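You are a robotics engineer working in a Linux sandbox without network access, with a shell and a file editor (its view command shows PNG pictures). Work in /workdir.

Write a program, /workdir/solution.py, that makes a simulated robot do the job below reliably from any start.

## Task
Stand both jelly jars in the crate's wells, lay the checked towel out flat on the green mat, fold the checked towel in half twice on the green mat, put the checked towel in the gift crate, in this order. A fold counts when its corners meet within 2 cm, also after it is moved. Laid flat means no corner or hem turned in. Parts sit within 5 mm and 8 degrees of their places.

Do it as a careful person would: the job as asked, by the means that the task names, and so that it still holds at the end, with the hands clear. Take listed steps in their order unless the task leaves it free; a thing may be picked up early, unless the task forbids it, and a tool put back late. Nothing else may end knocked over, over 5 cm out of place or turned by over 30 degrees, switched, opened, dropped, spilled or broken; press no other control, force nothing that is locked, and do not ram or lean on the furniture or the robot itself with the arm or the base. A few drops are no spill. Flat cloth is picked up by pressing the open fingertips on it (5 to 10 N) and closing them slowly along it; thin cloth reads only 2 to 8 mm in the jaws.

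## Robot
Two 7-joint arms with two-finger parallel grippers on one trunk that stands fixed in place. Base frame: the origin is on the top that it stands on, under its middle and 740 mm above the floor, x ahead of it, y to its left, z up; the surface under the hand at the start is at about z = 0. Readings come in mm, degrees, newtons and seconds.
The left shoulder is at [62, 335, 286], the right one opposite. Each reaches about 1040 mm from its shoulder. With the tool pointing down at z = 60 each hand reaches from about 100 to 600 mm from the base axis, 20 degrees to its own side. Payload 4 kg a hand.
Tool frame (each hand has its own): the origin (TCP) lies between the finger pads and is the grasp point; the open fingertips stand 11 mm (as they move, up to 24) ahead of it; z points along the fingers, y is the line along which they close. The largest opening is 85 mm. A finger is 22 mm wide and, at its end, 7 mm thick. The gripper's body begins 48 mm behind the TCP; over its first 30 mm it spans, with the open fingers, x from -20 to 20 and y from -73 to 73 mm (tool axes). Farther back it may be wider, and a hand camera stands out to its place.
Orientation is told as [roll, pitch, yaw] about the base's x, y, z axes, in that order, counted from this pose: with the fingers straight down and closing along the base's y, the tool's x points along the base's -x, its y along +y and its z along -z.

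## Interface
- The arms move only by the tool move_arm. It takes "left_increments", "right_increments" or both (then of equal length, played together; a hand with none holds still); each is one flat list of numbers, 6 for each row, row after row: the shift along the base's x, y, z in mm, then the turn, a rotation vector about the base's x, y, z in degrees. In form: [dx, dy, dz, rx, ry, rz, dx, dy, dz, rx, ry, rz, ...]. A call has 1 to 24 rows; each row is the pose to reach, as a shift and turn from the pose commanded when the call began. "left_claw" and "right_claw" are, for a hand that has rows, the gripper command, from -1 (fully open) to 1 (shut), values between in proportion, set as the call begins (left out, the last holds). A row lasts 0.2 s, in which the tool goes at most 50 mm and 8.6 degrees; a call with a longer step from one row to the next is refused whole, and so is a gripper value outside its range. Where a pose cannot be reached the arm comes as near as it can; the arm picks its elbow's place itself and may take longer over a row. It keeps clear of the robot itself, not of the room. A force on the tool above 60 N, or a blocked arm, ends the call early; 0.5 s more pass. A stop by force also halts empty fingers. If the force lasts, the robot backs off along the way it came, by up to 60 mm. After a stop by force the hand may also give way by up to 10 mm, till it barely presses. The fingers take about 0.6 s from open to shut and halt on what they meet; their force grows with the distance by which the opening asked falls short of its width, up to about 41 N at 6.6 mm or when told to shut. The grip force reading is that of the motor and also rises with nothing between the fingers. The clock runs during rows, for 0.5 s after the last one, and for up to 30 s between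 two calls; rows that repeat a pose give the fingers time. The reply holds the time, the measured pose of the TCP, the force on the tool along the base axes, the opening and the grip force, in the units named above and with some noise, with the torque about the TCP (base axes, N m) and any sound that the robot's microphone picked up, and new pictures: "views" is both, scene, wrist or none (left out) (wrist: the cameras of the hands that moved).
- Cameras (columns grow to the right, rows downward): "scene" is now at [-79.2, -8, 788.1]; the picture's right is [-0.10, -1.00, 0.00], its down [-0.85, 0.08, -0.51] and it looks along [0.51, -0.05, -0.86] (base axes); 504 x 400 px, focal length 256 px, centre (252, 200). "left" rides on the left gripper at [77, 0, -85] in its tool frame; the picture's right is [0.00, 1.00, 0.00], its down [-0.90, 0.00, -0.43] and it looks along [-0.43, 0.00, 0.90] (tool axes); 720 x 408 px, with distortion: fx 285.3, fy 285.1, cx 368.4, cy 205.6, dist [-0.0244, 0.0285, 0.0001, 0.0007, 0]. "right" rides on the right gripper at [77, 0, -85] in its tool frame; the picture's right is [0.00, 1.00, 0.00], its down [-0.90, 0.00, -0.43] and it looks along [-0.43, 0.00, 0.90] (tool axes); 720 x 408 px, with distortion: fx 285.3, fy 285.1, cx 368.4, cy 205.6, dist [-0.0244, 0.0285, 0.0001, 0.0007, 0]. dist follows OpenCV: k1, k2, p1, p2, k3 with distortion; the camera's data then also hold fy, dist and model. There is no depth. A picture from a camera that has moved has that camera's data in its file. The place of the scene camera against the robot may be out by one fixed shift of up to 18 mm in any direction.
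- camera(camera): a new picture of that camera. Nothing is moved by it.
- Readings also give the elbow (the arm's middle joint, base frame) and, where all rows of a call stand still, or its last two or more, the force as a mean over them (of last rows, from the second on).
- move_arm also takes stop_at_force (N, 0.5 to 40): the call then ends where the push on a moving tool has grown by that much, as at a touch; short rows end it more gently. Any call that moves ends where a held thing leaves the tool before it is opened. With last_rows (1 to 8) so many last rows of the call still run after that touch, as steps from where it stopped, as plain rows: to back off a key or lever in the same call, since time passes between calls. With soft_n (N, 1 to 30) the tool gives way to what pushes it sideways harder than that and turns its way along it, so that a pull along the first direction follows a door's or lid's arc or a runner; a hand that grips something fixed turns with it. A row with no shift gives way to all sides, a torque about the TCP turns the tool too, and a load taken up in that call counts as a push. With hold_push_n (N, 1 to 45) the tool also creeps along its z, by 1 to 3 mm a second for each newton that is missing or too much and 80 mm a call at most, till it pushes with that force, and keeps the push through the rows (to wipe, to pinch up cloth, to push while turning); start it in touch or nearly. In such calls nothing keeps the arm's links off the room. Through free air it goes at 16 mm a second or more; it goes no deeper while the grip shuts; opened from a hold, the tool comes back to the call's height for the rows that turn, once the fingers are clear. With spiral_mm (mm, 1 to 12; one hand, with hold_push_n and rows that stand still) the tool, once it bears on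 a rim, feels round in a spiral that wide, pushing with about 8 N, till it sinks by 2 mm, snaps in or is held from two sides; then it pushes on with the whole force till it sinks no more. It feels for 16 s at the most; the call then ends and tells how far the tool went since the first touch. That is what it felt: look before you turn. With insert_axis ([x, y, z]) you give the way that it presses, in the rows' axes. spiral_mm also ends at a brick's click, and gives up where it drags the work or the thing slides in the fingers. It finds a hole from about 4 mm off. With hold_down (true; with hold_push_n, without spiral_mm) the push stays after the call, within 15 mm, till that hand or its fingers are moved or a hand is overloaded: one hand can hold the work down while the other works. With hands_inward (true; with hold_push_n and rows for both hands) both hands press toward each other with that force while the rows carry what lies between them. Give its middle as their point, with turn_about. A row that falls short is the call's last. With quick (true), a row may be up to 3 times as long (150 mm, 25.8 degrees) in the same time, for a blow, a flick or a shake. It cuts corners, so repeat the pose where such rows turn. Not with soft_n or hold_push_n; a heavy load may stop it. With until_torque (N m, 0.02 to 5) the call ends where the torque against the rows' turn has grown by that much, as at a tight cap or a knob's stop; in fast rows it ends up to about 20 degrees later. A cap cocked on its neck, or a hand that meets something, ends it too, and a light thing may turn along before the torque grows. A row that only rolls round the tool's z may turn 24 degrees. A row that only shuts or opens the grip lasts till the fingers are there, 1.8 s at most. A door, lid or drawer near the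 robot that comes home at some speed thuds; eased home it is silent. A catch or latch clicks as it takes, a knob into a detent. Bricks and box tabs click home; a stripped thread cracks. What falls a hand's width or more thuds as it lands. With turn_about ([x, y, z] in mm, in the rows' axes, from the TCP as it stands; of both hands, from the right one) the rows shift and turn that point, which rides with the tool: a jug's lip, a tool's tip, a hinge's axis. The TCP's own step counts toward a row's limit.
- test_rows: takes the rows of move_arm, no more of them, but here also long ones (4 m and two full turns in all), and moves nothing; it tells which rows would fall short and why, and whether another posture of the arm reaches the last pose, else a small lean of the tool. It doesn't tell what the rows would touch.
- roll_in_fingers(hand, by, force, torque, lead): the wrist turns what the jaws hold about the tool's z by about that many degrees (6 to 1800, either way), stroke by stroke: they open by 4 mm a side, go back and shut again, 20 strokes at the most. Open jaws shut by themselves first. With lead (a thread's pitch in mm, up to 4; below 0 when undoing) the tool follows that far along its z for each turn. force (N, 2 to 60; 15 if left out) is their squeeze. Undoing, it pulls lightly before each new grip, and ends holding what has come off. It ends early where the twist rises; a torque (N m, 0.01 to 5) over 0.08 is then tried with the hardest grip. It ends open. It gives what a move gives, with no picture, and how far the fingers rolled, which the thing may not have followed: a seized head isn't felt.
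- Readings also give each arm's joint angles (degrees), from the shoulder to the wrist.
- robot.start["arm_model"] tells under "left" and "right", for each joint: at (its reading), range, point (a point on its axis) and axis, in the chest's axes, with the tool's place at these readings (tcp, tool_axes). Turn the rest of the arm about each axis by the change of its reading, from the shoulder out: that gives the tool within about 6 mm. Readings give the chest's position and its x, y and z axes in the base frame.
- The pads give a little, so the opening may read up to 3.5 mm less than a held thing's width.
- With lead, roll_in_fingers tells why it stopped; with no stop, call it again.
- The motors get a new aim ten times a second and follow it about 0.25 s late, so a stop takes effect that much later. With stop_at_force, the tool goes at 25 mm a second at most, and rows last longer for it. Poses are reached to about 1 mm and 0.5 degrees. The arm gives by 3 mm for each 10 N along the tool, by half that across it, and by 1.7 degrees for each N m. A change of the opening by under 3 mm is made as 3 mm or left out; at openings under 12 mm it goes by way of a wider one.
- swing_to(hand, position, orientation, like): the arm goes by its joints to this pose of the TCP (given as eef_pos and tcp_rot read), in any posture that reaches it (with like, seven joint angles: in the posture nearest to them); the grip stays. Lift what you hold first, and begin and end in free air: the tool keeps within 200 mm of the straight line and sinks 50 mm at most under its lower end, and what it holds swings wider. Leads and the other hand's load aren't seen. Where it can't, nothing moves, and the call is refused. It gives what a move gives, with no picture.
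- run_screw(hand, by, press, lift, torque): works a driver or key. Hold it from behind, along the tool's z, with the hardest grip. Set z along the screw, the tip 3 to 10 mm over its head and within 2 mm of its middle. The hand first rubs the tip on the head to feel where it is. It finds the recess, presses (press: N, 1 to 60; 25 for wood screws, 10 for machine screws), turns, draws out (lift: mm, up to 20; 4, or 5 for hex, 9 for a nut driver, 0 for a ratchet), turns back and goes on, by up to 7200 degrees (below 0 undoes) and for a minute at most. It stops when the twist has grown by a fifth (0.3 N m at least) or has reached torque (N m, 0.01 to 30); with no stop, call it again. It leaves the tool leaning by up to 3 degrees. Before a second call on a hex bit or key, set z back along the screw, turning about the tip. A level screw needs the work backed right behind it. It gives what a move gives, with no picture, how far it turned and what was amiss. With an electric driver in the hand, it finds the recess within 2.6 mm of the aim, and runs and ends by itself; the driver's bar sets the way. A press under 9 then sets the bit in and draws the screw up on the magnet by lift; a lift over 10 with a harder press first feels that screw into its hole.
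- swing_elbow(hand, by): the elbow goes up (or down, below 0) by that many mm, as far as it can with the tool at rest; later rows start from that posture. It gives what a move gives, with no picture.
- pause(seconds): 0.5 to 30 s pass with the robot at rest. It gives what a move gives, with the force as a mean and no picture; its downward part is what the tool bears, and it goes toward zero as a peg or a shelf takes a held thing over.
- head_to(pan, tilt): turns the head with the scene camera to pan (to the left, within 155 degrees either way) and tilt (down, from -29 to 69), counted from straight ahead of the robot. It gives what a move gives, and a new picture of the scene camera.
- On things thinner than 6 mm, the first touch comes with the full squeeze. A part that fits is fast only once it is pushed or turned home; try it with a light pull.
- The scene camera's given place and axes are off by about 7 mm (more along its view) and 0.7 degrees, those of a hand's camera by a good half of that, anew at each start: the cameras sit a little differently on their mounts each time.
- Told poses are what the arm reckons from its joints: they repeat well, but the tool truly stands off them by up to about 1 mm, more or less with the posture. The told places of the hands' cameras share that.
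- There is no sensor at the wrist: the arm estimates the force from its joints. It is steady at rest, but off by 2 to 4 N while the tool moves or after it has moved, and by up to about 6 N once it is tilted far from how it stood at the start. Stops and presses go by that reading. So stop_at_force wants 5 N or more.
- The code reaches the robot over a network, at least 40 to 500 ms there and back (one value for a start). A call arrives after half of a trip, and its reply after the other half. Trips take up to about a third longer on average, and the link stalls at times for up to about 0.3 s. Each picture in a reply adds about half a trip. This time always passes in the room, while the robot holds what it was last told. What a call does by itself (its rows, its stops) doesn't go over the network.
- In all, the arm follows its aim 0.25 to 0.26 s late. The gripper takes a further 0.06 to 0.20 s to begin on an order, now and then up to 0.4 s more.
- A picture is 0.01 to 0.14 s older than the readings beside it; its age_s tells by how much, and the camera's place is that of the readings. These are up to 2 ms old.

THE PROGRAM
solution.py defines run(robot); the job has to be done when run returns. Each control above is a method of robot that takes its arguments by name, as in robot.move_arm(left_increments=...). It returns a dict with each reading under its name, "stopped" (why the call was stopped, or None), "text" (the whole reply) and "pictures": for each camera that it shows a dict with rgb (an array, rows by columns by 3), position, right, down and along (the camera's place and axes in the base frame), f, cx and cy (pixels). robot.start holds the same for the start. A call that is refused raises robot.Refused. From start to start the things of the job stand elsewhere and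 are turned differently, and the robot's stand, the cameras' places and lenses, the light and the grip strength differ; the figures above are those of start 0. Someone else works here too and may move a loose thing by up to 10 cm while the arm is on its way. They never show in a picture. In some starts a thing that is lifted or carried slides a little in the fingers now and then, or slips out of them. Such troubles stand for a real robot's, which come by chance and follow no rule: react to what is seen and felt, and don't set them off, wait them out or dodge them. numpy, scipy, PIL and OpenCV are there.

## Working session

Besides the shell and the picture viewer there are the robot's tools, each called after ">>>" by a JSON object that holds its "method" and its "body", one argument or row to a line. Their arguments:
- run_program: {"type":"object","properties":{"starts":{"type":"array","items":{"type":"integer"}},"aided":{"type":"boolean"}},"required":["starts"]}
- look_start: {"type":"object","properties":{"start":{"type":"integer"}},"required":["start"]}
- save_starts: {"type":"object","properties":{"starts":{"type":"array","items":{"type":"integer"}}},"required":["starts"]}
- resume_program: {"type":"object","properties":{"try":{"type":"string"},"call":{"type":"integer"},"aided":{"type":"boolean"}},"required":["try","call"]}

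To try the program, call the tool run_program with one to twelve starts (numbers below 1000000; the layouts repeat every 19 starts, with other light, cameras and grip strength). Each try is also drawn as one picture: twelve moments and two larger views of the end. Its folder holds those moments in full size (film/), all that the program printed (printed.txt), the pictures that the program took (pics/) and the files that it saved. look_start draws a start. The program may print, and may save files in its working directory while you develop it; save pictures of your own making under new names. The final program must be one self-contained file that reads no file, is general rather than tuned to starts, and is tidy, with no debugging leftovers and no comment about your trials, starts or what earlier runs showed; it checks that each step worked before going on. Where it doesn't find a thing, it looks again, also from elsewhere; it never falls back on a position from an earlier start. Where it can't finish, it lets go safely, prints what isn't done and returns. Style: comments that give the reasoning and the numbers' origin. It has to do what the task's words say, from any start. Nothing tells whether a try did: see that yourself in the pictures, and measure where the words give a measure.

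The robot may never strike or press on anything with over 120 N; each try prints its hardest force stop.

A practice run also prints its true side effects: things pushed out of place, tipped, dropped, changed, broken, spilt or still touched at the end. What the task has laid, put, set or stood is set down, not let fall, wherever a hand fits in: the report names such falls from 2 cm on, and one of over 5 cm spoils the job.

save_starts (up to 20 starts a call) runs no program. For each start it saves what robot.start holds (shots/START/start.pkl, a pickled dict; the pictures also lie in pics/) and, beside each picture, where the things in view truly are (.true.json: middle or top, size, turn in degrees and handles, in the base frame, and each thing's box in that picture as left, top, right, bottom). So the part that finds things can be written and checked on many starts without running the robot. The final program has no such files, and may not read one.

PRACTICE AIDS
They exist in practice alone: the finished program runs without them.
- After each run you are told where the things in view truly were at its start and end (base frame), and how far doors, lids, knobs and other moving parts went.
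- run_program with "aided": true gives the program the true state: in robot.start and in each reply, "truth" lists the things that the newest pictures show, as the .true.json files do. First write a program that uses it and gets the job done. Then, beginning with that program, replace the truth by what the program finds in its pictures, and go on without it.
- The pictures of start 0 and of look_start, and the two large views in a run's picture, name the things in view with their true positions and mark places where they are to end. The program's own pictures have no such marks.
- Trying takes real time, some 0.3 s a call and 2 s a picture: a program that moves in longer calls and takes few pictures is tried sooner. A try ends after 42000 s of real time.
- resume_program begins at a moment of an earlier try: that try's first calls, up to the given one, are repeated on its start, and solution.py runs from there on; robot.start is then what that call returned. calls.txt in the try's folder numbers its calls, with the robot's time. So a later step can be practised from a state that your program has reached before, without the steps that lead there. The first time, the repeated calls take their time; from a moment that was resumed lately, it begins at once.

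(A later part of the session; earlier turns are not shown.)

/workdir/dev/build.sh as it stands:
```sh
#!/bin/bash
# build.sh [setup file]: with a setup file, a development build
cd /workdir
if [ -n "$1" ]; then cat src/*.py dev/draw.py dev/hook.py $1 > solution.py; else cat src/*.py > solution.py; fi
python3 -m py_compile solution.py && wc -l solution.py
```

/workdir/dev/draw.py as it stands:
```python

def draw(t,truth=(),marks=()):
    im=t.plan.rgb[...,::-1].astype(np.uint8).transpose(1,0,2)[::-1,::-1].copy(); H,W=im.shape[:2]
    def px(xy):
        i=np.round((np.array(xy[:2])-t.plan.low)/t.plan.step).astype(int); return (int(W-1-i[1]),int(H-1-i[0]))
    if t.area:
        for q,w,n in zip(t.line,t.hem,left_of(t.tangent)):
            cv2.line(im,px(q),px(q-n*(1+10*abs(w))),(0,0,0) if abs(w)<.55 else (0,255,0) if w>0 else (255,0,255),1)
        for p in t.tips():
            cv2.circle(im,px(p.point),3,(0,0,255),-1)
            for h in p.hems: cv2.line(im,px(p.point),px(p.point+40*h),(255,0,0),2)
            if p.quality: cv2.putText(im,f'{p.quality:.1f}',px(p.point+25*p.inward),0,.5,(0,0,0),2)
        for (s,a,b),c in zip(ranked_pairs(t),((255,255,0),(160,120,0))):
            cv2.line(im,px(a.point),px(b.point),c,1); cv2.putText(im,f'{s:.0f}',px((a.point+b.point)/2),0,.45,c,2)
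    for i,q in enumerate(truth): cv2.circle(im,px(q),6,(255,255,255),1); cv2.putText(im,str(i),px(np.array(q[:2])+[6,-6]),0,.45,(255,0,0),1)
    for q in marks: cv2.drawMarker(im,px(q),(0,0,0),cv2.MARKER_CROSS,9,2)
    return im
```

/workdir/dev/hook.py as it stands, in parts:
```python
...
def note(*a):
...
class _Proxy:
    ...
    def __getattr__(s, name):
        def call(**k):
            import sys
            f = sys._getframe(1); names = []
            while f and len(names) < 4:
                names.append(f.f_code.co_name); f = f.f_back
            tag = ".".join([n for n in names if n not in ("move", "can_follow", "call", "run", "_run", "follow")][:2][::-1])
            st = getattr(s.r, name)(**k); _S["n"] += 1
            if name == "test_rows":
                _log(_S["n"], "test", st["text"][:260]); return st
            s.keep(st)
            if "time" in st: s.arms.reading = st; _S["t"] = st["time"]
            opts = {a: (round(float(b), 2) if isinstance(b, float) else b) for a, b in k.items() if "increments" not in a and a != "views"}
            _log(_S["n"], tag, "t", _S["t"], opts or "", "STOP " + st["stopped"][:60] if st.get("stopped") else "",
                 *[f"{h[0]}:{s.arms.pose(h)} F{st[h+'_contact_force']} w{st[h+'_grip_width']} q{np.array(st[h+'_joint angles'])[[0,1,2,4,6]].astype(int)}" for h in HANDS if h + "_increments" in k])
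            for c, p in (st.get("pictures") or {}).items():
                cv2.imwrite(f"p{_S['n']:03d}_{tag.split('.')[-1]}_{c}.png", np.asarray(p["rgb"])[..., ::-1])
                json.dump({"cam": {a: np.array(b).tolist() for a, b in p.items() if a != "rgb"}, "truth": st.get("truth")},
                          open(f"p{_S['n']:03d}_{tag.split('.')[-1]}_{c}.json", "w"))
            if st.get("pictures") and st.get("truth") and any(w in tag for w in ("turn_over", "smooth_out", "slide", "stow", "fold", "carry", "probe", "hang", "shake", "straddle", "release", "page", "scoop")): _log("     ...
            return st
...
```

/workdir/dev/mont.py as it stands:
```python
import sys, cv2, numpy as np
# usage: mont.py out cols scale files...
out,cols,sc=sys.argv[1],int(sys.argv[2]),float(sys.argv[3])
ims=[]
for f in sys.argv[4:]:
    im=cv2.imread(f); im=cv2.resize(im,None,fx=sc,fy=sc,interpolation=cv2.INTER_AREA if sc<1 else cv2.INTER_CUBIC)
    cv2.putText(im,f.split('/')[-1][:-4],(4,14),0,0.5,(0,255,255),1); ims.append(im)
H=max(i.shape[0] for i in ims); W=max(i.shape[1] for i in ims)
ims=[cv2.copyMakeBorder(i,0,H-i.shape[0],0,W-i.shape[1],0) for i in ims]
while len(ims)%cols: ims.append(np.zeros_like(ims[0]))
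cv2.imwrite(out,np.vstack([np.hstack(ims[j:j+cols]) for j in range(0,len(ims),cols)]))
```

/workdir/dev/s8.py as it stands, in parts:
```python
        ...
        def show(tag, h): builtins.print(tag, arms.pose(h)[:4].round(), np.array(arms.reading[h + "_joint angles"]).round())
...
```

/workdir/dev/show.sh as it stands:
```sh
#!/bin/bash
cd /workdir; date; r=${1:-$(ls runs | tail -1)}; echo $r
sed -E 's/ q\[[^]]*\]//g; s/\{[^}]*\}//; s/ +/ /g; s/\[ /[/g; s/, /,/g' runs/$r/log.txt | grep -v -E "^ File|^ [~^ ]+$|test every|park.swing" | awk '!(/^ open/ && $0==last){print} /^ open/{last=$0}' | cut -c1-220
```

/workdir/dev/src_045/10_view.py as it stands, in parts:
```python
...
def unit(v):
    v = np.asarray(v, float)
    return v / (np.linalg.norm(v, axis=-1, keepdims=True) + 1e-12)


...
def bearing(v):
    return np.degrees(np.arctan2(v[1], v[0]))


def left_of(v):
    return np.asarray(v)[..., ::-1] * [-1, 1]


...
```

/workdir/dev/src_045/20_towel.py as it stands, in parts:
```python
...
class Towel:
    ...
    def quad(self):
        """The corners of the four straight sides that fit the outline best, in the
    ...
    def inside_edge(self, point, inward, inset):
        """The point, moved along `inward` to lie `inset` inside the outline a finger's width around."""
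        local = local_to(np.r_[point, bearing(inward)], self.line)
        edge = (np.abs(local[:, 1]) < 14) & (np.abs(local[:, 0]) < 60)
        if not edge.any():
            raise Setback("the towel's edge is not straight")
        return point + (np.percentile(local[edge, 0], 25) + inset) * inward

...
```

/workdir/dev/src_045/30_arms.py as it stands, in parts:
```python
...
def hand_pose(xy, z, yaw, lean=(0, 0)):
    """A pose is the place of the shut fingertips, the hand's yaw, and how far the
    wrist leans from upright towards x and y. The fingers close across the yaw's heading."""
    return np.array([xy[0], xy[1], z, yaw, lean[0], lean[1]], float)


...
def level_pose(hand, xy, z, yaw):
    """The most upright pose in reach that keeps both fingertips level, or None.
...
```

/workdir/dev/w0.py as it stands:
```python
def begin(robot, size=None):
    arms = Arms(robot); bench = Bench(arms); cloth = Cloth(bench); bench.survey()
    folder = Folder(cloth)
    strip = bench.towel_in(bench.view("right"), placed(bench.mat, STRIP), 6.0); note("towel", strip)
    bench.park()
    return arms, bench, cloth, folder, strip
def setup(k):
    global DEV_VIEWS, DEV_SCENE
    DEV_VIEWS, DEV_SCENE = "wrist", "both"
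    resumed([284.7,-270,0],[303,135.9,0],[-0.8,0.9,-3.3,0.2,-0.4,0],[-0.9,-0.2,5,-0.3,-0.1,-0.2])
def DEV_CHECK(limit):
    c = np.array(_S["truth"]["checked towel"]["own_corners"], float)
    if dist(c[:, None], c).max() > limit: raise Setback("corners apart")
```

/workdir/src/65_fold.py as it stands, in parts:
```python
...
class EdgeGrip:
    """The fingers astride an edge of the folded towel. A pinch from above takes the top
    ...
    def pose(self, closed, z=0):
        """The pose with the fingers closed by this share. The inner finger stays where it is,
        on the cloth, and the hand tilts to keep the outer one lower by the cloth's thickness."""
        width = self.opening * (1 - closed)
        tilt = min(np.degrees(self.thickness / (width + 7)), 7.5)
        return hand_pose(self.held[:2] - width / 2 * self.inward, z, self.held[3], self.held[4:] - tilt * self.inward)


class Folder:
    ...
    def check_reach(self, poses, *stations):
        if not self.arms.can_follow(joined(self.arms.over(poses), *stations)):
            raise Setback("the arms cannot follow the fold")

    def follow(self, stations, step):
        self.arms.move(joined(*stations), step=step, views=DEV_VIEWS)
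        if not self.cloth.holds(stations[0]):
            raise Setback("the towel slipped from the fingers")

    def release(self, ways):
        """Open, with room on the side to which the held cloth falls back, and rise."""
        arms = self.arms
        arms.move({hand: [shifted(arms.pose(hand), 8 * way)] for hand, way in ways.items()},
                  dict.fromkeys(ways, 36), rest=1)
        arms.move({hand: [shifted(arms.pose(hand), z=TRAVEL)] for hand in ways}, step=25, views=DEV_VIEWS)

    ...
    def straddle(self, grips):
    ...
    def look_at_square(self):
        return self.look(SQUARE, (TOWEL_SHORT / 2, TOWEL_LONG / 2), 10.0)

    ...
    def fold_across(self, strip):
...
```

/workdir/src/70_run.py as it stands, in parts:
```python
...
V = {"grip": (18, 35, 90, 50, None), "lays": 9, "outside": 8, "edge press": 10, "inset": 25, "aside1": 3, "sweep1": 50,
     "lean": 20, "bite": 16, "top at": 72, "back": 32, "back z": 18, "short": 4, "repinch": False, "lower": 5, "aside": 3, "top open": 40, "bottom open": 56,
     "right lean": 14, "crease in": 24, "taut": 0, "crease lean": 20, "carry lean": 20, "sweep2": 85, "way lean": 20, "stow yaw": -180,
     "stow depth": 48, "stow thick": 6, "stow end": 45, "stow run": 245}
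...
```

```bash
cd /workdir; sed -n 32,70p dev/x10.py | cut -c1-220; for r in 018 019 020; do echo == $r; dev/show.sh $(ls runs | grep ^$r) | grep -E "straddle|own|PRINT|fold" | cut -c1-200 | tail -22; done; ls runs/020_start5/*.png | xargs -n1 basename | tr '\n' ' '
```

```text
    yaws = {"left": bearing(out) + 270, "right": bearing(out) - 90}
    poses = {hand: tilted(hand, grips[hand].centre, yaws[hand], V["tilt2"] * out) for hand in HANDS}
    L = TOWEL_SHORT - c; R = TOWEL_SHORT / 2 - c
    turn = wrapped(mat[2] - 90 - bearing(out))
    span = dist(grips["left"].point, grips["right"].point)
    edge = np.r_[placed(mat, (68, 95)), mat[2]]
    def at(hand, y, z, x=0): return hand_pose(placed(edge, (x + SIDE[hand] * span / 2, y)), z, yaws[hand] + turn)
    start = np.mean([grips[h].point for h in HANDS], 0); goal = placed(edge, (0, -V["run2"]))
    def turning(hand, part, z): return hand_pose(placed(np.r_[start + part * (goal - start) - 70 * np.sin(part * np.pi) * out, part * turn], grips[hand].point - start), z, yaws[hand] + part * turn)
    up = {hand: [shifted(poses[hand], -(c / 2 + 10) * out, z=60)] + [turning(hand, p, z) for p, z in ((.2, 170), (.4, L + 12), (.6, L + 12), (.8, L + 12), (1, L + 12))] for hand in HANDS}
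    down = {hand: [at(hand, 35, L - 55), at(hand, TOWEL_SHORT / 2 + V["beyond2"], R - 8)] for hand in HANDS}
    corner = np.r_[placed(edge, (-span / 2 - V["insets2"][0], 0)), edge[2]]
    def on(corner, hand, y, z): return hand_pose(placed(corner, (V["insets2"][0] + (hand == "left") * span, y)), z, yaws[hand] + turn + corner[2] - edge[2])
    def back(corner): return {hand: [on(corner, hand, TOWEL_SHORT / 2 - 0.6 * R, 0.72 * R), on(corner, hand, c + 8, 38), on(corner, hand, c - V["over2"], V["end z2"])] for hand in HANDS}
    check(self, "fold 2", {hand: arms.over(poses)[hand] + up[hand] + down[hand] + back(corner)[hand] for hand in HANDS})
    straddle(self, grips, yaws, V["thick2"], V["press2"])
    arms.move(up, step=30, views="both")
    own = _S["truth"]["checked towel"]["own_corners"]
    if sorted(c[2] for c in own)[2] < 150: raise Setback("one layer only")
    arms.move(down, step=25, views="both")
    arms.move({hand: [at(hand, TOWEL_SHORT / 2 - 0.1 * R, 0.9 * R)] for hand in HANDS}, step=25, views="both", rest=1)
    seen = free_corner(self, corner)
    note("corner expected", corner, "seen", seen)
    arms.move(back(seen), step=22, views="both")
    releaseZ(self, grips, -left_of(heading(mat[2])), V["release w2"], V.get("release press2"))
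    return lookZ2(self)

def releaseZ(self, grips, direction, wide, press):
    arms = self.arms; opts = {"hold_push_n": press} if press else {}
    if press: arms.move(dict.fromkeys(grips, []), rest=3, views="wrist", **opts)
    for a, b in ((0, .5), (.5, 1)):
        arms.move({hand: [shifted(arms.pose(hand), (b - a) * wide / 2 * direction)] for hand in grips}, dict.fromkeys(grips, b * wide), step=14, rest=1, views="wrist", **opts)
    arms.move({hand: [shifted(arms.pose(hand), z=75)] for hand in grips}, step=25, views="wrist")

def lookZ2(self):
    arms, mat = self.arms, self.bench.mat
    views = self.bench.look({"left": hand_pose(placed(mat, (200, 430)), 260, 180), "right": camera_pose(placed(mat, (68 + 50, 170)), 300, -180, 20)})
    towel = self.bench.towel_in(views["right"], placed(mat, (68, 170)), 8.0)
    note("towel", towel); self.misfit(towel, (TOWEL_LONG / 2, TOWEL_SHORT / 2))
== 018
== 019
TOWEL 0 area 0.51 open 0.52 top 16.0 own [[163,-199,16],[453,-200,3],[463,-195,3],[169,-198,10]] d03 9 d12 11 d01 290 d23 294 dmax 300
2 foldZ2.pinch2 t 306.6 l:[443.5 -5.9 139.6 271.8 4.6 0.2] F[0.5,1.0,-0.1] w38.8 r:[447.8 -175. 139. -87.9 5. 0.3] F[-2.7,-0.1,0.5] w38.8
3 foldZ2.pinch2 t 307.6 l:[443.6 -5.5 69.5 271.7 4.8 0.2] F[0.0,0.8,0.6] w38.8 r:[448.1 -175.4 69.4 -87.9 4.9 0.3] F[-0.9,-0.5,1.8] w38.8
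4 foldZ2.pinch2 t 308.6 l:[442.7 -6.6 8.6 271.7 4.8 0.1] F[-0.7,0.8,0.1] w38.8 r:[447.4 -174.4 7.9 -88.4 5.1 0.2] F[-2.2,0.4,2.0] w38.8
5 foldZ2.pinch2 t 310.0 l:[443.7 -6.5 2.8 271.7 4.2 0.2] F[-1.1,2.2,8.3] w39.2 r:[448.8 -174.4 3.1 -88.4 4.7 0.2] F[-2.0,-0.7,7.6] w39.2
 open 0.52 top 16.0 own [[163,-199,16],[454,-200,3],[463,-195,3],[169,-198,10]] d03 9 d12 10 d01 291 d23 294 dmax 300
6 foldZ2.pinch2 t 311.2 l:[443.1 -6.3 3.8 271.7 4.1 0.3] F[6.4,0.2,7.7] w31.2 r:[446.5 -174.5 3.6 -88.5 4.6 0.1] F[2.9,0.8,5.5] w31.5
 open 0.52 top 16.0 own [[164,-199,16],[454,-199,3],[462,-195,3],[170,-198,10]] d03 9 d12 9 d01 290 d23 292 dmax 298
7 foldZ2.pinch2 t 312.4 l:[433.8 -5.7 4. 271.9 4.3 0.1] F[6.0,0.0,9.9] w22.0 r:[440.3 -175.2 4. -88.5 4.6 0. ] F[2.9,2.0,7.3] w22.0
 open 0.5 top 16.0 own [[164,-199,16],[450,-200,3],[452,-195,3],[169,-198,10]] d03 8 d12 5 d01 286 d23 283 dmax 288
8 foldZ2.pinch2 t 313.6 l:[427.9 -7.8 4.5 272.1 4.9 0.6] F[1.6,-0.4,9.5] w13.2 r:[436.3 -174.4 4.6 -88.4 4.6 -0.1] F[2.0,3.1,9.7] w13.2
 open 0.49 top 16.0 own [[164,-199,16],[440,-199,3],[444,-193,3],[169,-198,10]] d03 8 d12 7 d01 276 d23 275 dmax 280
9 foldZ2.pinch2 t 315.1 l:[422.6 -6.8 4.9 272. 4.6 0.4] F[0.6,-0.3,8.6] w2.0 r:[425.2 -174.4 5.4 -88.3 4.9 -0.5] F[-4.1,4.7,11.4] w3.5
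 open 0.48 top 22.0 own [[164,-199,16],[426,-190,4],[439,-193,3],[170,-198,10]] d03 9 d12 13 d01 262 d23 269 dmax 275
10 foldZ2.pinch2 t 316.8 l:[420.1 -5.5 21.9 271.9 4.9 -0. ] F[-0.2,0.0,-1.1] w2.0 r:[424.5 -176.8 23.1 -88.3 5.1 0.1] F[-2.3,1.3,-0.3] w1.5
11 foldZ2 t 323.0 l:[437. -135.6 274.6 180. 0.2 -0.2] F[-1.2,0.3,0.1] w1.5 r:[269.1 -137.1 275.1 -179.9 0. -0.1] F[-2.8,-0.9,-0.4] w1.5
 open 0.18 top 288.0 own [[235,-152,7],[255,-137,273],[518,-127,79],[287,-152,7]] d03 52 d12 327 d01 267 d23 243 dmax 327
PRINT Not done: one layer only
== 020
 open 0.25 top 31.0 own [[249,-128,3],[253,-133,13],[260,-134,10],[276,-152,3]] d03 36 d12 8 d01 12 d23 25 dmax 36
25 carry.straddle t 348.5 l:[434.9 -42.5 5.4 180.9 -0.3 9.4] F[-0.7,8.0,8.8] w26.0 r:[259. -41.8 5.3 -178.9 -0.3 8.9] F[-0.8,6.7,10.1] w26.5
 open 0.24 top 32.0 own [[249,-128,3],[253,-134,12],[260,-134,10],[276,-152,3]] d03 36 d12 7 d01 12 d23 25 dmax 36
26 carry.straddle t 350.2 l:[433.7 -47.8 5.1 181.2 -0.1 9.4] F[-0.8,6.3,7.6] w16.0 r:[258.1 -52.4 5.5 -178.8 -0. 10.1] F[-2.0,7.5,10.2] w14.8
 open 0.22 top 34.0 own [[247,-130,3],[251,-139,13],[258,-137,9],[276,-152,3]] d03 36 d12 8 d01 14 d23 24 dmax 36
27 carry.straddle t 352.3 l:[433.7 -54.6 4.9 180.9 -0.1 9.4] F[-1.7,7.5,8.4] w14.5 r:[258.9 -56. 9.3 -178.8 -0.3 9.1] F[-3.3,5.4,10.4] w7.2
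 open 0.21 top 38.0 own [[246,-135,3],[248,-139,13],[255,-136,9],[275,-156,3]] d03 36 d12 9 d01 11 d23 29 dmax 36
28 carry.straddle t 354.0 l:[432.8 -56.1 24.2 180.8 -0.1 9.6] F[-0.7,0.9,-0.8] w14.0 r:[259.6 -61.1 22.1 -178.9 -0.1 9.5] F[-3.8,-0.7,-1.9] w4.0
 open 0.1 top 158.0 own [[241,-108,7],[248,-140,37],[253,-139,26],[273,-149,3]] d03 52 d12 12 d01 44 d23 32 dmax 52
 open 0.14 top 109.0 own [[242,-114,3],[254,-136,5],[258,-137,6],[273,-150,3]] d03 48 d12 4 d01 25 d23 20 dmax 48
 open 0.25 top 48.0 own [[241,-95,3],[250,-111,7],[256,-114,6],[267,-143,3]] d03 55 d12 7 d01 19 d23 31 dmax 55
 open 0.27 top 42.0 own [[241,-95,3],[251,-109,8],[257,-115,6],[267,-143,3]] d03 55 d12 9 d01 18 d23 30 dmax 55
 open 0.28 top 21.0 own [[241,-95,3],[252,-109,8],[257,-115,6],[267,-143,3]] d03 55 d12 8 d01 18 d23 30 dmax 55
TOWEL 35 area 0.27 open 0.28 top 21.0 own [[241,-95,3],[252,-109,8],[257,-115,6],[267,-143,3]] d03 55 d12 8 d01 18 d23 30 dmax 55
37 carry.straddle t 369.4 l:[439. -9.4 69.9 176.3 0.4 5.5] F[0.7,0.0,0.5] w48.5 r:[271.8 2.2 69.7 -184. 0.4 5.5] F[-2.3,1.6,1.2] w48.5
38 carry.straddle t 370.4 l:[439.4 -9.6 10. 176.3 0.3 5.4] F[-0.8,-1.0,2.4] w48.5 r:[272.2 0.6 10.5 -184.1 0.3 5.5] F[-2.7,1.2,0.2] w48.5
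39 carry.straddle t 371.8 l:[439.1 -10.4 2.9 176.3 0.4 5.5] F[-1.4,0.0,3.5] w48.5 r:[272. 0.8 2.2 -184. 0.3 5.2] F[-3.5,0.4,9.5] w48.8
40 carry.straddle t 373.0 l:[439.6 -11.7 4. 176.2 0.4 5.8] F[-0.8,6.7,7.4] w38.5 r:[272.2 1.3 3.7 -183.8 0.4 5.9] F[-1.8,7.1,9.0] w38.8
 open 0.29 top 20.0 own [[241,-95,3],[253,-103,9],[258,-115,6],[267,-143,3]] d03 55 d12 13 d01 16 d23 30 dmax 55
41 carry.straddle t 374.7 STOP stopped in row 2 (left hand): the held thing left the tool; l:[438.4 -20. 5.4 176.1 0.5 9. ] F[-1.6,1.7,1.4] w25.5 r:[271.8 -7.7 5.7 -183.7 0.5 8.7] F[-1.7,-1.6,0.5] w24
 open 0.27 top 25.0 own [[241,-95,3],[252,-104,9],[258,-116,6],[267,-143,3]] d03 55 d12 14 d01 15 d23 29 dmax 55
PRINT Not done: stopped in row 2 (left hand): the held thing left the tool; the commanded pose is now the measured one
film.png p005_straddle_left.png p005_straddle_right.png p006_straddle_left.png p006_straddle_right.png p007_straddle_left.png p007_straddle_right.png p008_straddle_left.png p008_straddle_right.png p009_straddle_left.png p009_straddle_right.png p011_foldZ2_left.png p011_foldZ2_right.png p011_foldZ2_scene.png p012_foldZ2_left.png p012_foldZ2_right.png p012_foldZ2_scene.png p013_foldZ2_left.png p013_foldZ2_right.png p013_foldZ2_scene.png p014_foldZ2_left.png p014_foldZ2_right.png p014_foldZ2_scene.png p015_releaseZ_left.png p015_releaseZ_right.png p016_releaseZ_left.png p016_releaseZ_right.png p017_releaseZ_left.png p017_releaseZ_right.png p018_releaseZ_left.png p018_releaseZ_right.png p019_look_left.png p019_look_right.png p023_straddle_left.png p023_straddle_right.png p024_straddle_left.png p024_straddle_right.png p025_straddle_left.png p025_straddle_right.png p026_straddle_left.png p026_straddle_right.png p027_straddle_left.png p027_straddle_right.png p029_carry_left.png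 p029_carry_right.png p030_carry_left.png p030_carry_right.png p031_carry_left.png p031_carry_right.png p032_releaseZ_left.png p032_releaseZ_right.png p033_releaseZ_left.png p033_releaseZ_right.png p034_releaseZ_left.png p034_releaseZ_right.png p035_look_left.png p035_look_right.png p039_straddle_left.png p039_straddle_right.png p040_straddle_left.png p040_straddle_right.png p041_straddle_left.png p041_straddle_right.png t01_000.png t02_019.png t03_035.png 
```

```bash
cd /workdir; dev/show.sh 020_start5 | head -42 | cut -c1-200; cd runs/020_start5; python3 ../../dev/mont.py ../../view/m.png 3 0.7 p005_straddle_left.png p007_straddle_left.png p009_straddle_left.png p012_foldZ2_right.png p013_foldZ2_right.png p014_foldZ2_right.png p016_releaseZ_right.png p018_releaseZ_right.png p019_look_right.png
```

```text
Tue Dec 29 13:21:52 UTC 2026
020_start5
TOWEL 0 area 0.51 open 0.52 top 16.0 own [[163,-199,16],[453,-200,3],[463,-195,3],[169,-198,10]] d03 9 d12 11 d01 290 d23 294 dmax 300
2 foldZ2.straddle t 306.7 l:[436.9 -5.4 139.7 271.7 2.8 0.1] F[0.1,1.2,-1.2] w50.0 r:[441.9 -175.4 139.3 -88.1 2.9 0.1] F[-2.5,0.5,0.2] w50.5
3 foldZ2.straddle t 307.9 l:[436.4 -5.7 70. 271.5 2.8 0.2] F[-0.6,0.6,-0.3] w50.0 r:[441.2 -174.9 69.8 -88.1 2.8 0.1] F[-0.7,-0.9,0.1] w50.5
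4 foldZ2.straddle t 309.1 l:[436.2 -6.5 9.1 272. 2.8 -0.2] F[-1.4,1.5,0.6] w50.0 r:[441.7 -175.3 8.4 -88. 2.8 0.1] F[-1.2,-0.8,0.8] w50.5
5 foldZ2.straddle t 310.5 l:[437.7 -7. 0.6 272. 2.3 0.1] F[-1.3,1.6,11.1] w50.8 r:[442.4 -175.4 0.5 -88. 2.7 0.2] F[-2.8,-3.1,11.6] w51.2
 open 0.52 top 16.0 own [[163,-199,16],[453,-200,3],[463,-195,3],[169,-198,10]] d03 9 d12 11 d01 290 d23 294 dmax 300
6 foldZ2.straddle t 311.6 l:[436.3 -6.7 2.4 272. 2.5 0.2] F[7.4,-0.4,10.1] w39.5 r:[440.6 -174.9 2.2 -88.1 2.8 0.2] F[4.1,-3.4,11.7] w40.0
 open 0.52 top 16.0 own [[167,-199,16],[456,-198,4],[461,-195,3],[170,-197,11]] d03 6 d12 6 d01 289 d23 291 dmax 294
7 foldZ2.straddle t 312.8 l:[428.1 -5.8 4. 271.7 4.3 0.2] F[10.6,0.6,13.7] w28.0 r:[432.7 -175.1 3.7 -88.1 4.1 -0.1] F[6.1,-1.5,12.2] w27.2
 open 0.49 top 22.0 own [[168,-198,16],[447,-198,15],[446,-195,5],[171,-197,12]] d03 5 d12 10 d01 279 d23 275 dmax 279
8 foldZ2.straddle t 314.4 l:[415.4 -6.9 4.3 272. 5.8 0.1] F[7.1,0.5,11.5] w14.0 r:[421.6 -175.2 3.9 -88.1 5.8 0.1] F[3.1,0.3,12.9] w13.5
 open 0.46 top 24.0 own [[168,-198,16],[428,-198,7],[428,-194,3],[171,-197,12]] d03 5 d12 6 d01 260 d23 257 dmax 260
9 foldZ2.straddle t 316.0 l:[409.5 -8.4 4.7 272. 5.4 0.6] F[5.6,-1.4,10.9] w3.5 r:[417.6 -174.9 4.8 -88.4 4.9 0.1] F[3.9,0.7,11.4] w6.5
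 open 0.45 top 24.0 own [[168,-198,16],[421,-198,8],[421,-194,4],[171,-197,12]] d03 5 d12 6 d01 253 d23 250 dmax 253
10 foldZ2.straddle t 317.7 l:[404.6 -8.1 21.5 271.8 6. 0.3] F[-0.5,-2.1,-1.7] w2.8 r:[412.2 -175. 21. -88.2 5.6 -0. ] F[-0.5,3.1,-1.6] w4.5
11 foldZ2 t 323.6 l:[437.2 -134.8 262.6 180.1 0.1 0.2] F[-3.3,0.4,0.0] w2.5 r:[269.6 -138.6 264.2 -180.2 0.1 0.1] F[-0.1,-0.6,-1.4] w4.5
 open 0.06 top 283.0 own [[247,-126,8],[246,-140,268],[256,-140,262],[260,-150,5]] d03 27 d12 12 d01 260 d23 257 dmax 264
12 foldZ2 t 326.6 l:[437.3 39.9 94.3 180.1 -0.2 0.1] F[-4.4,-0.8,0.0] w2.5 r:[268.7 37.5 93.5 -180. 0.2 -0.1] F[0.8,-1.1,0.7] w4.5
 open 0.32 top 113.0 own [[252,-119,3],[246,36,97],[255,36,91],[264,-145,3]] d03 29 d12 11 d01 181 d23 201 dmax 205
13 foldZ2 t 328.0 l:[436.6 13.8 91.6 180.2 0.1 -0.5] F[-4.7,1.4,0.3] w2.5 r:[268.1 14. 92.3 -180. 0.1 -0.2] F[2.5,0.1,-0.8] w4.5
 open 0.29 top 111.0 own [[252,-119,3],[245,12,96],[254,13,90],[264,-145,3]] d03 29 d12 11 d01 161 d23 181 dmax 183
NOTE edge points 94 26
NOTE corner expected [240.3 -124.9 0.1] seen [253.1 -166.2 9.4]
14 foldZ2 t 331.3 l:[440.4 -91.4 15.1 189.2 -0.2 0.4] F[-4.2,0.7,0.8] w2.5 r:[273.7 -118. 14.8 -170.8 -0.3 -0. ] F[1.9,1.7,-0.6] w4.5
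 open 0.24 top 34.0 own [[250,-125,3],[251,-124,18],[261,-121,13],[267,-148,3]] d03 29 d12 12 d01 15 d23 29 dmax 33
15 foldZ2.releaseZ t 332.9 l:[440.6 -91.6 13. 189.2 -0.2 0.5] F[-4.0,0.6,3.0] w2.5 r:[273.8 -117.7 10. -170.8 -0.4 -0.1] F[1.7,2.9,1.1] w4.5
 open 0.24 top 31.0 own [[250,-125,3],[251,-123,13],[261,-121,8],[267,-148,3]] d03 29 d12 11 d01 10 d23 28 dmax 31
16 foldZ2.releaseZ t 334.1 l:[442.3 -104.9 11.9 189.2 -0.2 0.4] F[0.1,2.0,-0.6] w27.5 r:[271.5 -131.6 9.7 -170.3 -0.4 -0.1] F[-3.9,0.7,-0.1] w27.5
 open 0.24 top 31.0 own [[250,-127,3],[255,-142,14],[261,-128,7],[275,-152,3]] d03 35 d12 17 d01 19 d23 28 dmax 35
17 foldZ2.releaseZ t 335.2 l:[442. -118.4 8.2 189.2 -0.1 0.4] F[0.1,1.4,0.5] w54.5 r:[272.2 -145.4 6.7 -170.3 -0.4 0.4] F[-2.7,1.1,-0.6] w54.5
 open 0.25 top 29.0 own [[249,-128,3],[253,-142,16],[259,-131,8],[276,-152,3]] d03 36 d12 15 d01 20 d23 27 dmax 36
18 foldZ2.releaseZ t 336.6 l:[441.8 -118.2 75. 189.2 -0.3 0.1] F[0.2,1.1,-0.9] w54.5 r:[272.2 -145.7 74.9 -170.2 -0.5 0.4] F[-1.3,0.2,0.1] w54.5
 open 0.25 top 31.0 own [[249,-128,3],[254,-137,13],[261,-135,9],[276,-152,3]] d03 36 d12 8 d01 14 d23 23 dmax 36
19 lookZ2.look t 339.8 l:[483.6 210.2 260. 180. -0.1 0.2] F[-1.9,-0.2,-1.7] w85.2 r:[367.3 -49.4 172. -180.3 -19.6 -0.1] F[-1.1,-1.5,-2.2] w85.2
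TOWEL 19 area 0.23 open 0.25 top 31.0 own [[249,-128,3],[254,-137,13],[261,-135,9],[276,-152,3]] d03 36 d12 8 d01 14 d23 23 dmax 36
NOTE quad [[245.0,-131.0],[469.0,-159.0],[460.0,-9.0],[231.0,-14.0]] sides [225.3 149.9 228.9 117.9] lacking [4.1 26.5 1.9 4.5] area 0.915
21 carry.straddle t 343.3 l:[434.4 -29.8 69.4 181.3 -0. 5.2] F[-1.1,0.1,-0.3] w48.5 r:[257.7 -33.5 70.1 -178.4 -0.4 5.5] F[-2.3,-0.9,1.1] w48.5
22 carry.straddle t 344.3 l:[434.1 -29.7 11.3 181.3 -0. 5.6] F[-0.5,0.0,0.8] w48.5 r:[259. -33.5 10.3 -178.9 0.2 5.5] F[-2.0,0.6,0.6] w48.5
23 carry.straddle t 345.7 l:[433.3 -31.3 2.7 181.3 -0. 5.4] F[-2.6,2.5,10.1] w48.8 r:[259.4 -33.9 2.3 -178.9 -0. 5.3] F[-2.6,0.2,9.5] w48.8
24 carry.straddle t 346.9 l:[434.5 -29.7 3.9 181.4 -0.1 6.1] F[-3.1,10.6,11.9] w37.5 r:[259.4 -35.6 3.8 -178.9 -0.3 5.7] F[-0.4,5.0,9.9] w38.5
```

View /workdir/view/m.png

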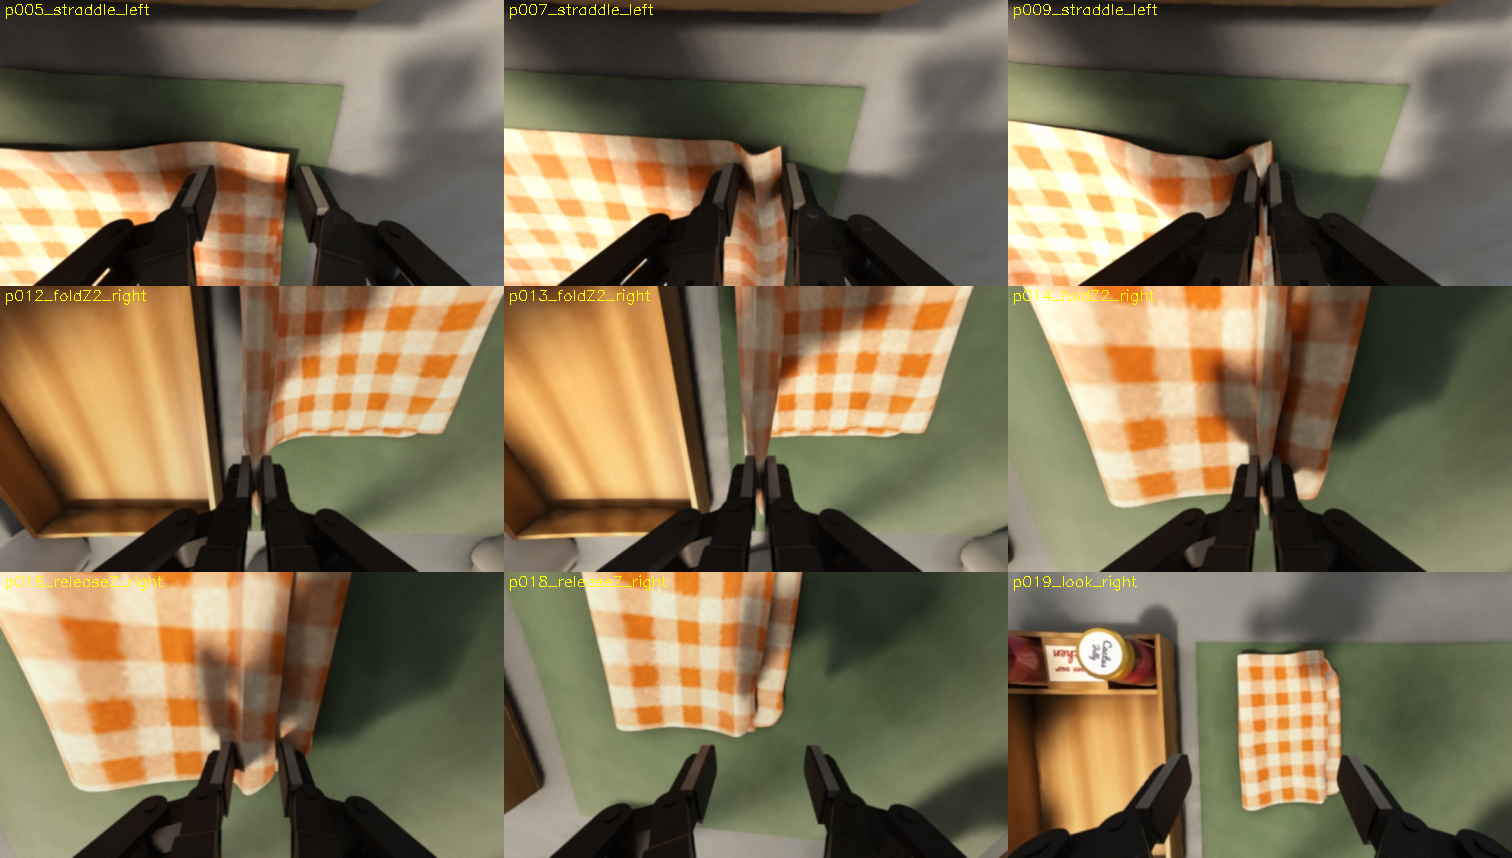

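```bash
cd /workdir; cat > dev/w4.py <<'EOF'
V.update({"corner in": 16, "corner depth": 36, "corner thick": 3.0, "end by": 0, "end lean": 25, "end z": 20, "top lean": 20,
          "arc": [(14, -0.93, 62), (60, -0.58, 128), (95, 0, 150), (104, 0.45, 132), (88, 0.72, 102), (42, 0.92, 58), (14, 0.97, 34)]})
def turn_corner(self, strip):
    arms = self.arms
    near_right, far_right, far_left, near_left = strip.quad()
    along = unit(far_left - far_right); back = left_of(along)
    def hold(corner, inward):
        point = strip.inside_edge(corner + 25 * inward, back, V["corner in"]) 
        return strip.inside_edge(point, inward, V["corner depth"])
    start, end = hold(far_right, along), hold(far_left, -along) + V["end by"] * along
    note("start", start, "end", end)
    yaw = bearing(along) - 270
    grip = EdgeGrip(level_pose("right", start, 0, yaw), along, V["corner depth"] + V["outside"], V["corner thick"])
    middle, half = (start + end) / 2, (end - start) / 2
    path = [{"right": hand_pose(middle + part * half + by * back, z, yaw, V["top lean"] * by / 100 * back + V["end lean"] * max(part, 0) * along)} for by, part, z in V["arc"]]
    path.append({"right": hand_pose(end, V["end z"], yaw, V["end lean"] * along)})
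    self.check_reach({"right": grip.pose(0)}, *path)
    self.straddle({"right": grip})
    self.follow(path[:3], 25); self.follow(path[3:5], 25); self.follow(path[5:], 20)
    self.release({"right": along})
    return self.look_at_square()
Folder.fold_across = turn_corner
def _run(robot):
    arms, bench, cloth, folder, strip = begin(robot)
    square = folder.fold_across(strip)
EOF
sed -i 's/"turn_over", "smooth_out"/"turn_", "smooth_out"/' dev/hook.py
dev/build.sh "dev/w0.py dev/w4.py"
```

```text
1704 solution.py
```

>>> {"method": "resume_program", "body": {
  "try": "039_start7",
  "call": 79,
  "aided": true
}}

```text
start 7: the program ran to its end; ended at 216 s after 2 calls; force stops 0; side effects: none; picture: runs/051_start7/film.png
truly, at the start (base frame, mm): cactus jelly jar middle [473.0, 343.0, 41.0], turned 130.0 degrees; cactus jelly jar middle [281.0, 343.0, 41.0], turned -121.0 degrees; checked towel middle [612.0, -312.0, 19.0], its own corners [[735.0, -411.0, 16.0], [636.0, -414.0, 5.0], [522.0, -248.0, 1.0], [665.0, -242.0, 24.0]], 22% lying open; green mat top [285.0, -270.0, 2.0], turned 90.0 degrees; gift crate top [269.0, 135.0, 5.0], turned 90.0 degrees; gift crate middle [303.0, 135.0, 20.0], turned 90.0 degrees
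truly, at the end (base frame, mm): cactus jelly jar middle [473.0, 343.0, 41.0], turned 130.0 degrees; cactus jelly jar middle [281.0, 343.0, 41.0], turned -121.0 degrees; checked towel middle [386.0, -255.0, 5.0], its own corners [[447.0, -39.0, 3.0], [451.0, -41.0, 9.0], [451.0, -472.0, 5.0], [444.0, -471.0, 3.0]], 50% lying open; green mat top [285.0, -270.0, 2.0], turned 90.0 degrees; gift crate top [269.0, 135.0, 5.0], turned 90.0 degrees; gift crate middle [303.0, 135.0, 20.0], turned 90.0 degrees
0.49 | ^^^^^^^^^^^^
  File "solution.py", line 1704, in _run
    square = folder.fold_across(strip)
  File "solution.py", line 1696, in turn_corner
    self.check_reach({"right": grip.pose(0)}, *path)
    ~~~~~~~~~~~~~~~~^^^^^^^^^^^^^^^^^^^^^^^^^^^^^^^^
  File "solution.py", line 1377, in check_reach
    raise Setback("the arms cannot follow the fold")
<run_path>.Setback: the arms cannot follow the fold
 | sim 216s wall 14s
```

```bash
cd /workdir; dev/show.sh; r=$(ls runs | tail -1); python3 dev/mont.py view/m.png 3 0.7 $(ls runs/$r/p*_right.png | head -9)
```

```text
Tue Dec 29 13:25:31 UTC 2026
051_start7
TOWEL 0 area 0.49 open 0.5 top 19.0 own [[447,-39,3],[451,-41,9],[451,-472,5],[444,-471,3]] d03 432 d12 431 d01 7 d23 7 dmax 433
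NOTE start [437.4 -438.2] end [436.8 -73.4]
2 test right hand would fall short: row 13,14 (row 13: the arm would meet the other arm; short by 34.0 mm and 5.0 degrees; another posture of the arm reaches the last pose)
Traceback (most recent call last):
<run_path>.Setback: the arms cannot follow the fold
ls: cannot access 'runs/051_start7/p*_right.png': No such file or directory
Traceback (most recent call last):
  File "/workdir/dev/mont.py", line 8, in <module>
    H=max(i.shape[0] for i in ims); W=max(i.shape[1] for i in ims)
ValueError: max() iterable argument is empty
```

View /workdir/view/m.png

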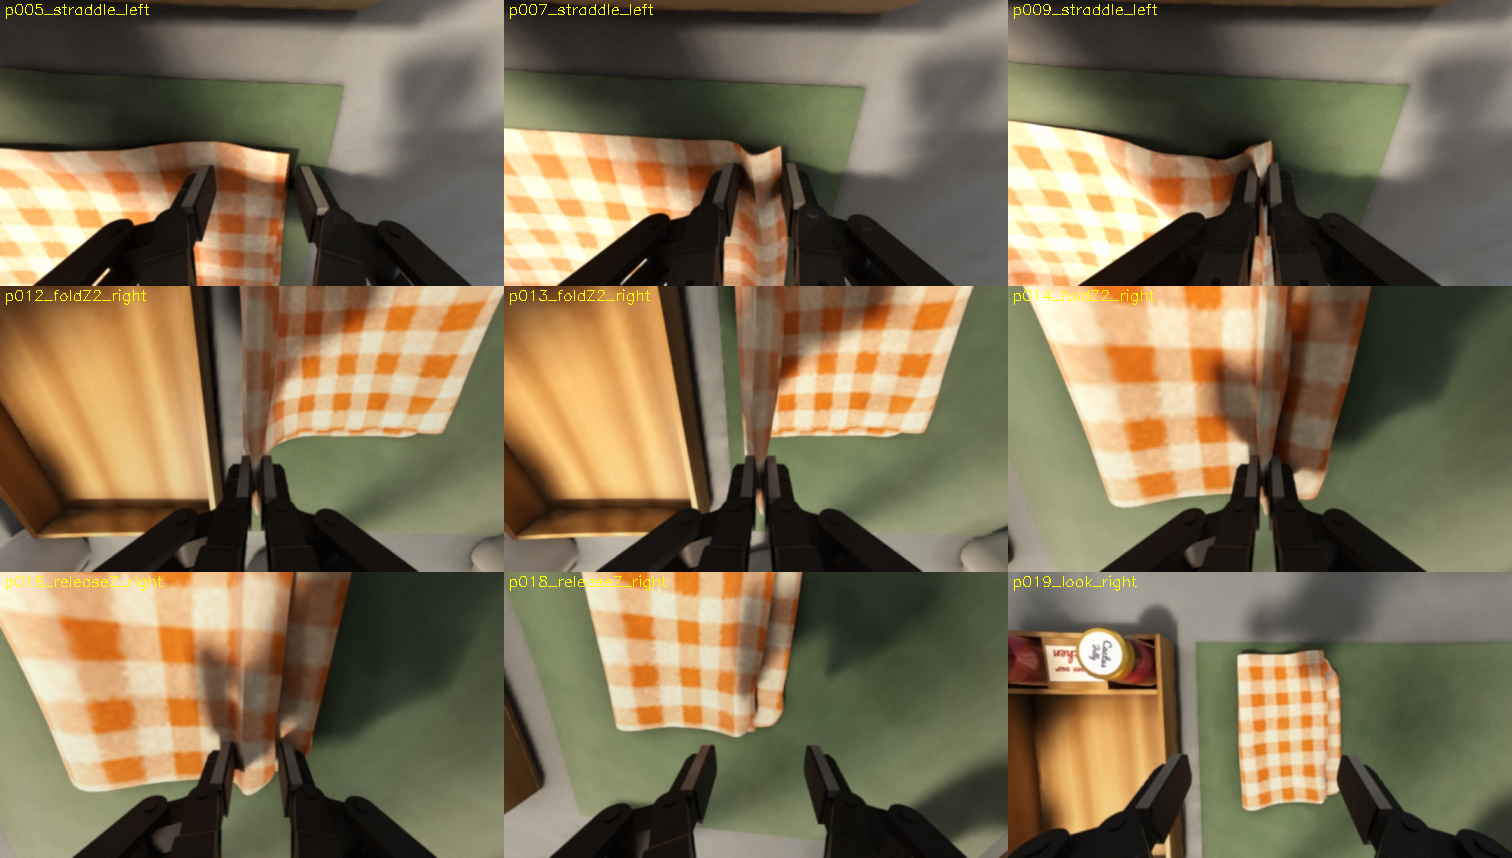

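```bash
cd /workdir; sed -i 's/^    self.check_reach({"right": grip.pose(0)}, \*path)/    arms.move(arms.over({"left": hand_pose((430, 480), 300, 90)}))\n&/' dev/w4.py; dev/build.sh "dev/w0.py dev/w4.py"; cat > dev/last.sh <<'EOF'
#!/bin/bash
# last.sh [camera] [scale] [cols]: log and montage of the newest run
cd /workdir; dev/show.sh | grep -v -E "^[0-9]+ [a-zA-Z_.]*(look|park|press)" | cut -c1-170; r=$(ls runs | tail -1); rm -f view/m.png
python3 dev/mont.py view/m.png ${3:-3} ${2:-0.6} $(ls runs/$r/p*_${1:-right}.png | tail -${4:-9})
EOF
chmod +x dev/last.sh
```

```text
1705 solution.py
```

>>> {"method": "resume_program", "body": {
  "try": "039_start7",
  "call": 79,
  "aided": true
}}

```text
start 7: the program ran to its end; ended at 255 s after 19 calls; force stops 0; side effects: none; picture: runs/052_start7/film.png
truly, at the start (base frame, mm): cactus jelly jar middle [473.0, 343.0, 41.0], turned 130.0 degrees; cactus jelly jar middle [281.0, 343.0, 41.0], turned -121.0 degrees; checked towel middle [612.0, -312.0, 19.0], its own corners [[735.0, -411.0, 16.0], [636.0, -414.0, 5.0], [522.0, -248.0, 1.0], [665.0, -242.0, 24.0]], 22% lying open; green mat top [285.0, -270.0, 2.0], turned 90.0 degrees; gift crate top [269.0, 135.0, 5.0], turned 90.0 degrees; gift crate middle [303.0, 135.0, 20.0], turned 90.0 degrees
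truly, at the end (base frame, mm): cactus jelly jar middle [473.0, 343.0, 41.0], turned 130.0 degrees; cactus jelly jar middle [281.0, 343.0, 41.0], turned -121.0 degrees; checked towel middle [386.0, -140.0, 8.0], its own corners [[449.0, -42.0, 3.0], [455.0, -46.0, 5.0], [453.0, -44.0, 24.0], [437.0, -59.0, 23.0]], 25% lying open; green mat top [285.0, -270.0, 2.0], turned 90.0 degrees; gift crate top [269.0, 135.0, 5.0], turned 90.0 degrees; gift crate middle [303.0, 135.0, 20.0], turned 90.0 degrees
0.49 | 0.24[29,19,7,22] | sim 255s wall 221s
```

```bash
cd /workdir; dev/last.sh
```

```text
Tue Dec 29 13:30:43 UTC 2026
052_start7
TOWEL 0 area 0.49 open 0.5 top 19.0 own [[447,-39,3],[451,-41,9],[451,-472,5],[444,-471,3]] d03 432 d12 431 d01 7 d23 7 dmax 433
NOTE start [437.4 -438.2] end [436.8 -73.4]
2 turn_corner t 219.2 l:[430.6 480.5 299.3 89.9 0.1 0.1] F[-0.9,-0.1,-0.1] w85.2
4 turn_corner.straddle t 223.6 r:[436.8 -460. 69.8 -179.1 0.2 -3.7] F[0.4,1.6,0.8] w43.7
5 turn_corner.straddle t 224.6 r:[438.2 -460.3 8.6 -179.5 0.2 -3.3] F[-0.3,1.6,0.5] w43.7
 open 0.51 top 19.0 own [[447,-39,3],[451,-41,9],[451,-473,5],[444,-471,3]] d03 432 d12 432 d01 7 d23 8 dmax 434
7 turn_corner.straddle t 227.4 r:[439. -459. 3.6 -179.3 0. -3.6] F[-2.2,-4.3,9.4] w34.8
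8 turn_corner.straddle t 228.3 r:[438. -451.7 4.5 -179.4 -0.3 -5.4] F[0.0,-6.2,11.4] w25.2
9 turn_corner.straddle t 230.0 r:[437. -440. 4.8 -179.1 0.3 -8.5] F[-0.5,-0.2,9.6] w11.5
10 turn_corner.straddle t 231.4 r:[436.8 -438. 5. -179.5 0.2 -7.3] F[-0.5,-0.5,10.1] w4.8
 open 0.49 top 23.0 own [[449,-42,3],[454,-46,9],[448,-439,4],[436,-438,3]] d03 396 d12 393 d01 9 d23 12 dmax 397
11 turn_corner.straddle t 232.4 r:[435.6 -437.6 23.8 -179.6 0.3 -7.3] F[-0.6,2.0,-1.4] w4.3
 open 0.49 top 42.0 own [[449,-42,3],[454,-46,9],[447,-439,24],[435,-438,22]] d03 397 d12 393 d01 9 d23 12 dmax 398
12 turn_corner t 235.4 r:[341.9 -257.1 150.6 -179.1 -17. 0.5] F[0.6,-1.4,3.4] w4.3
 open 0.33 top 168.0 own [[449,-42,3],[454,-46,9],[353,-258,154],[342,-257,148]] d03 281 d12 276 d01 9 d23 13 dmax 281
13 turn_corner t 237.9 r:[348.9 -125.9 101. -179.6 -17.5 18.2] F[-0.7,-0.5,1.6] w4.3
 open 0.3 top 117.0 own [[449,-42,3],[454,-46,9],[360,-126,105],[349,-127,99]] d03 163 d12 156 d01 9 d23 13 dmax 163
14 turn_corner t 240.9 r:[437.3 -72.3 21.8 -179.5 -0.4 24.6] F[-2.9,-0.4,1.0] w4.3
 open 0.25 top 41.0 own [[449,-42,3],[455,-46,10],[448,-73,23],[436,-73,20]] d03 38 d12 31 d01 10 d23 12 dmax 38
15 turn_corner.release t 241.9 r:[436.3 -64.2 21.1 -179.5 -0.4 24.6] F[-1.3,-1.5,1.1] w36.5
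16 turn_corner.release t 243.7 r:[436.6 -64.3 140. -179.5 -0.4 24.7] F[-1.4,0.6,0.6] w36.5
 open 0.25 top 27.0 own [[449,-42,3],[455,-46,5],[453,-44,24],[437,-59,23]] d03 29 d12 19 d01 7 d23 22 dmax 29
TOWEL 19 area 0.24 open 0.25 top 27.0 own [[449,-42,3],[455,-46,5],[453,-44,24],[437,-59,23]] d03 29 d12 19 d01 7 d23 22 dmax 29
NOTE quad [[310.0,-251.0],[457.0,-251.0],[454.0,-39.0],[310.0,-32.0]] sides [146.9 212.1 144.5 219.5] lacking [3.3 1.5 1. 8.3] area 0.966
```

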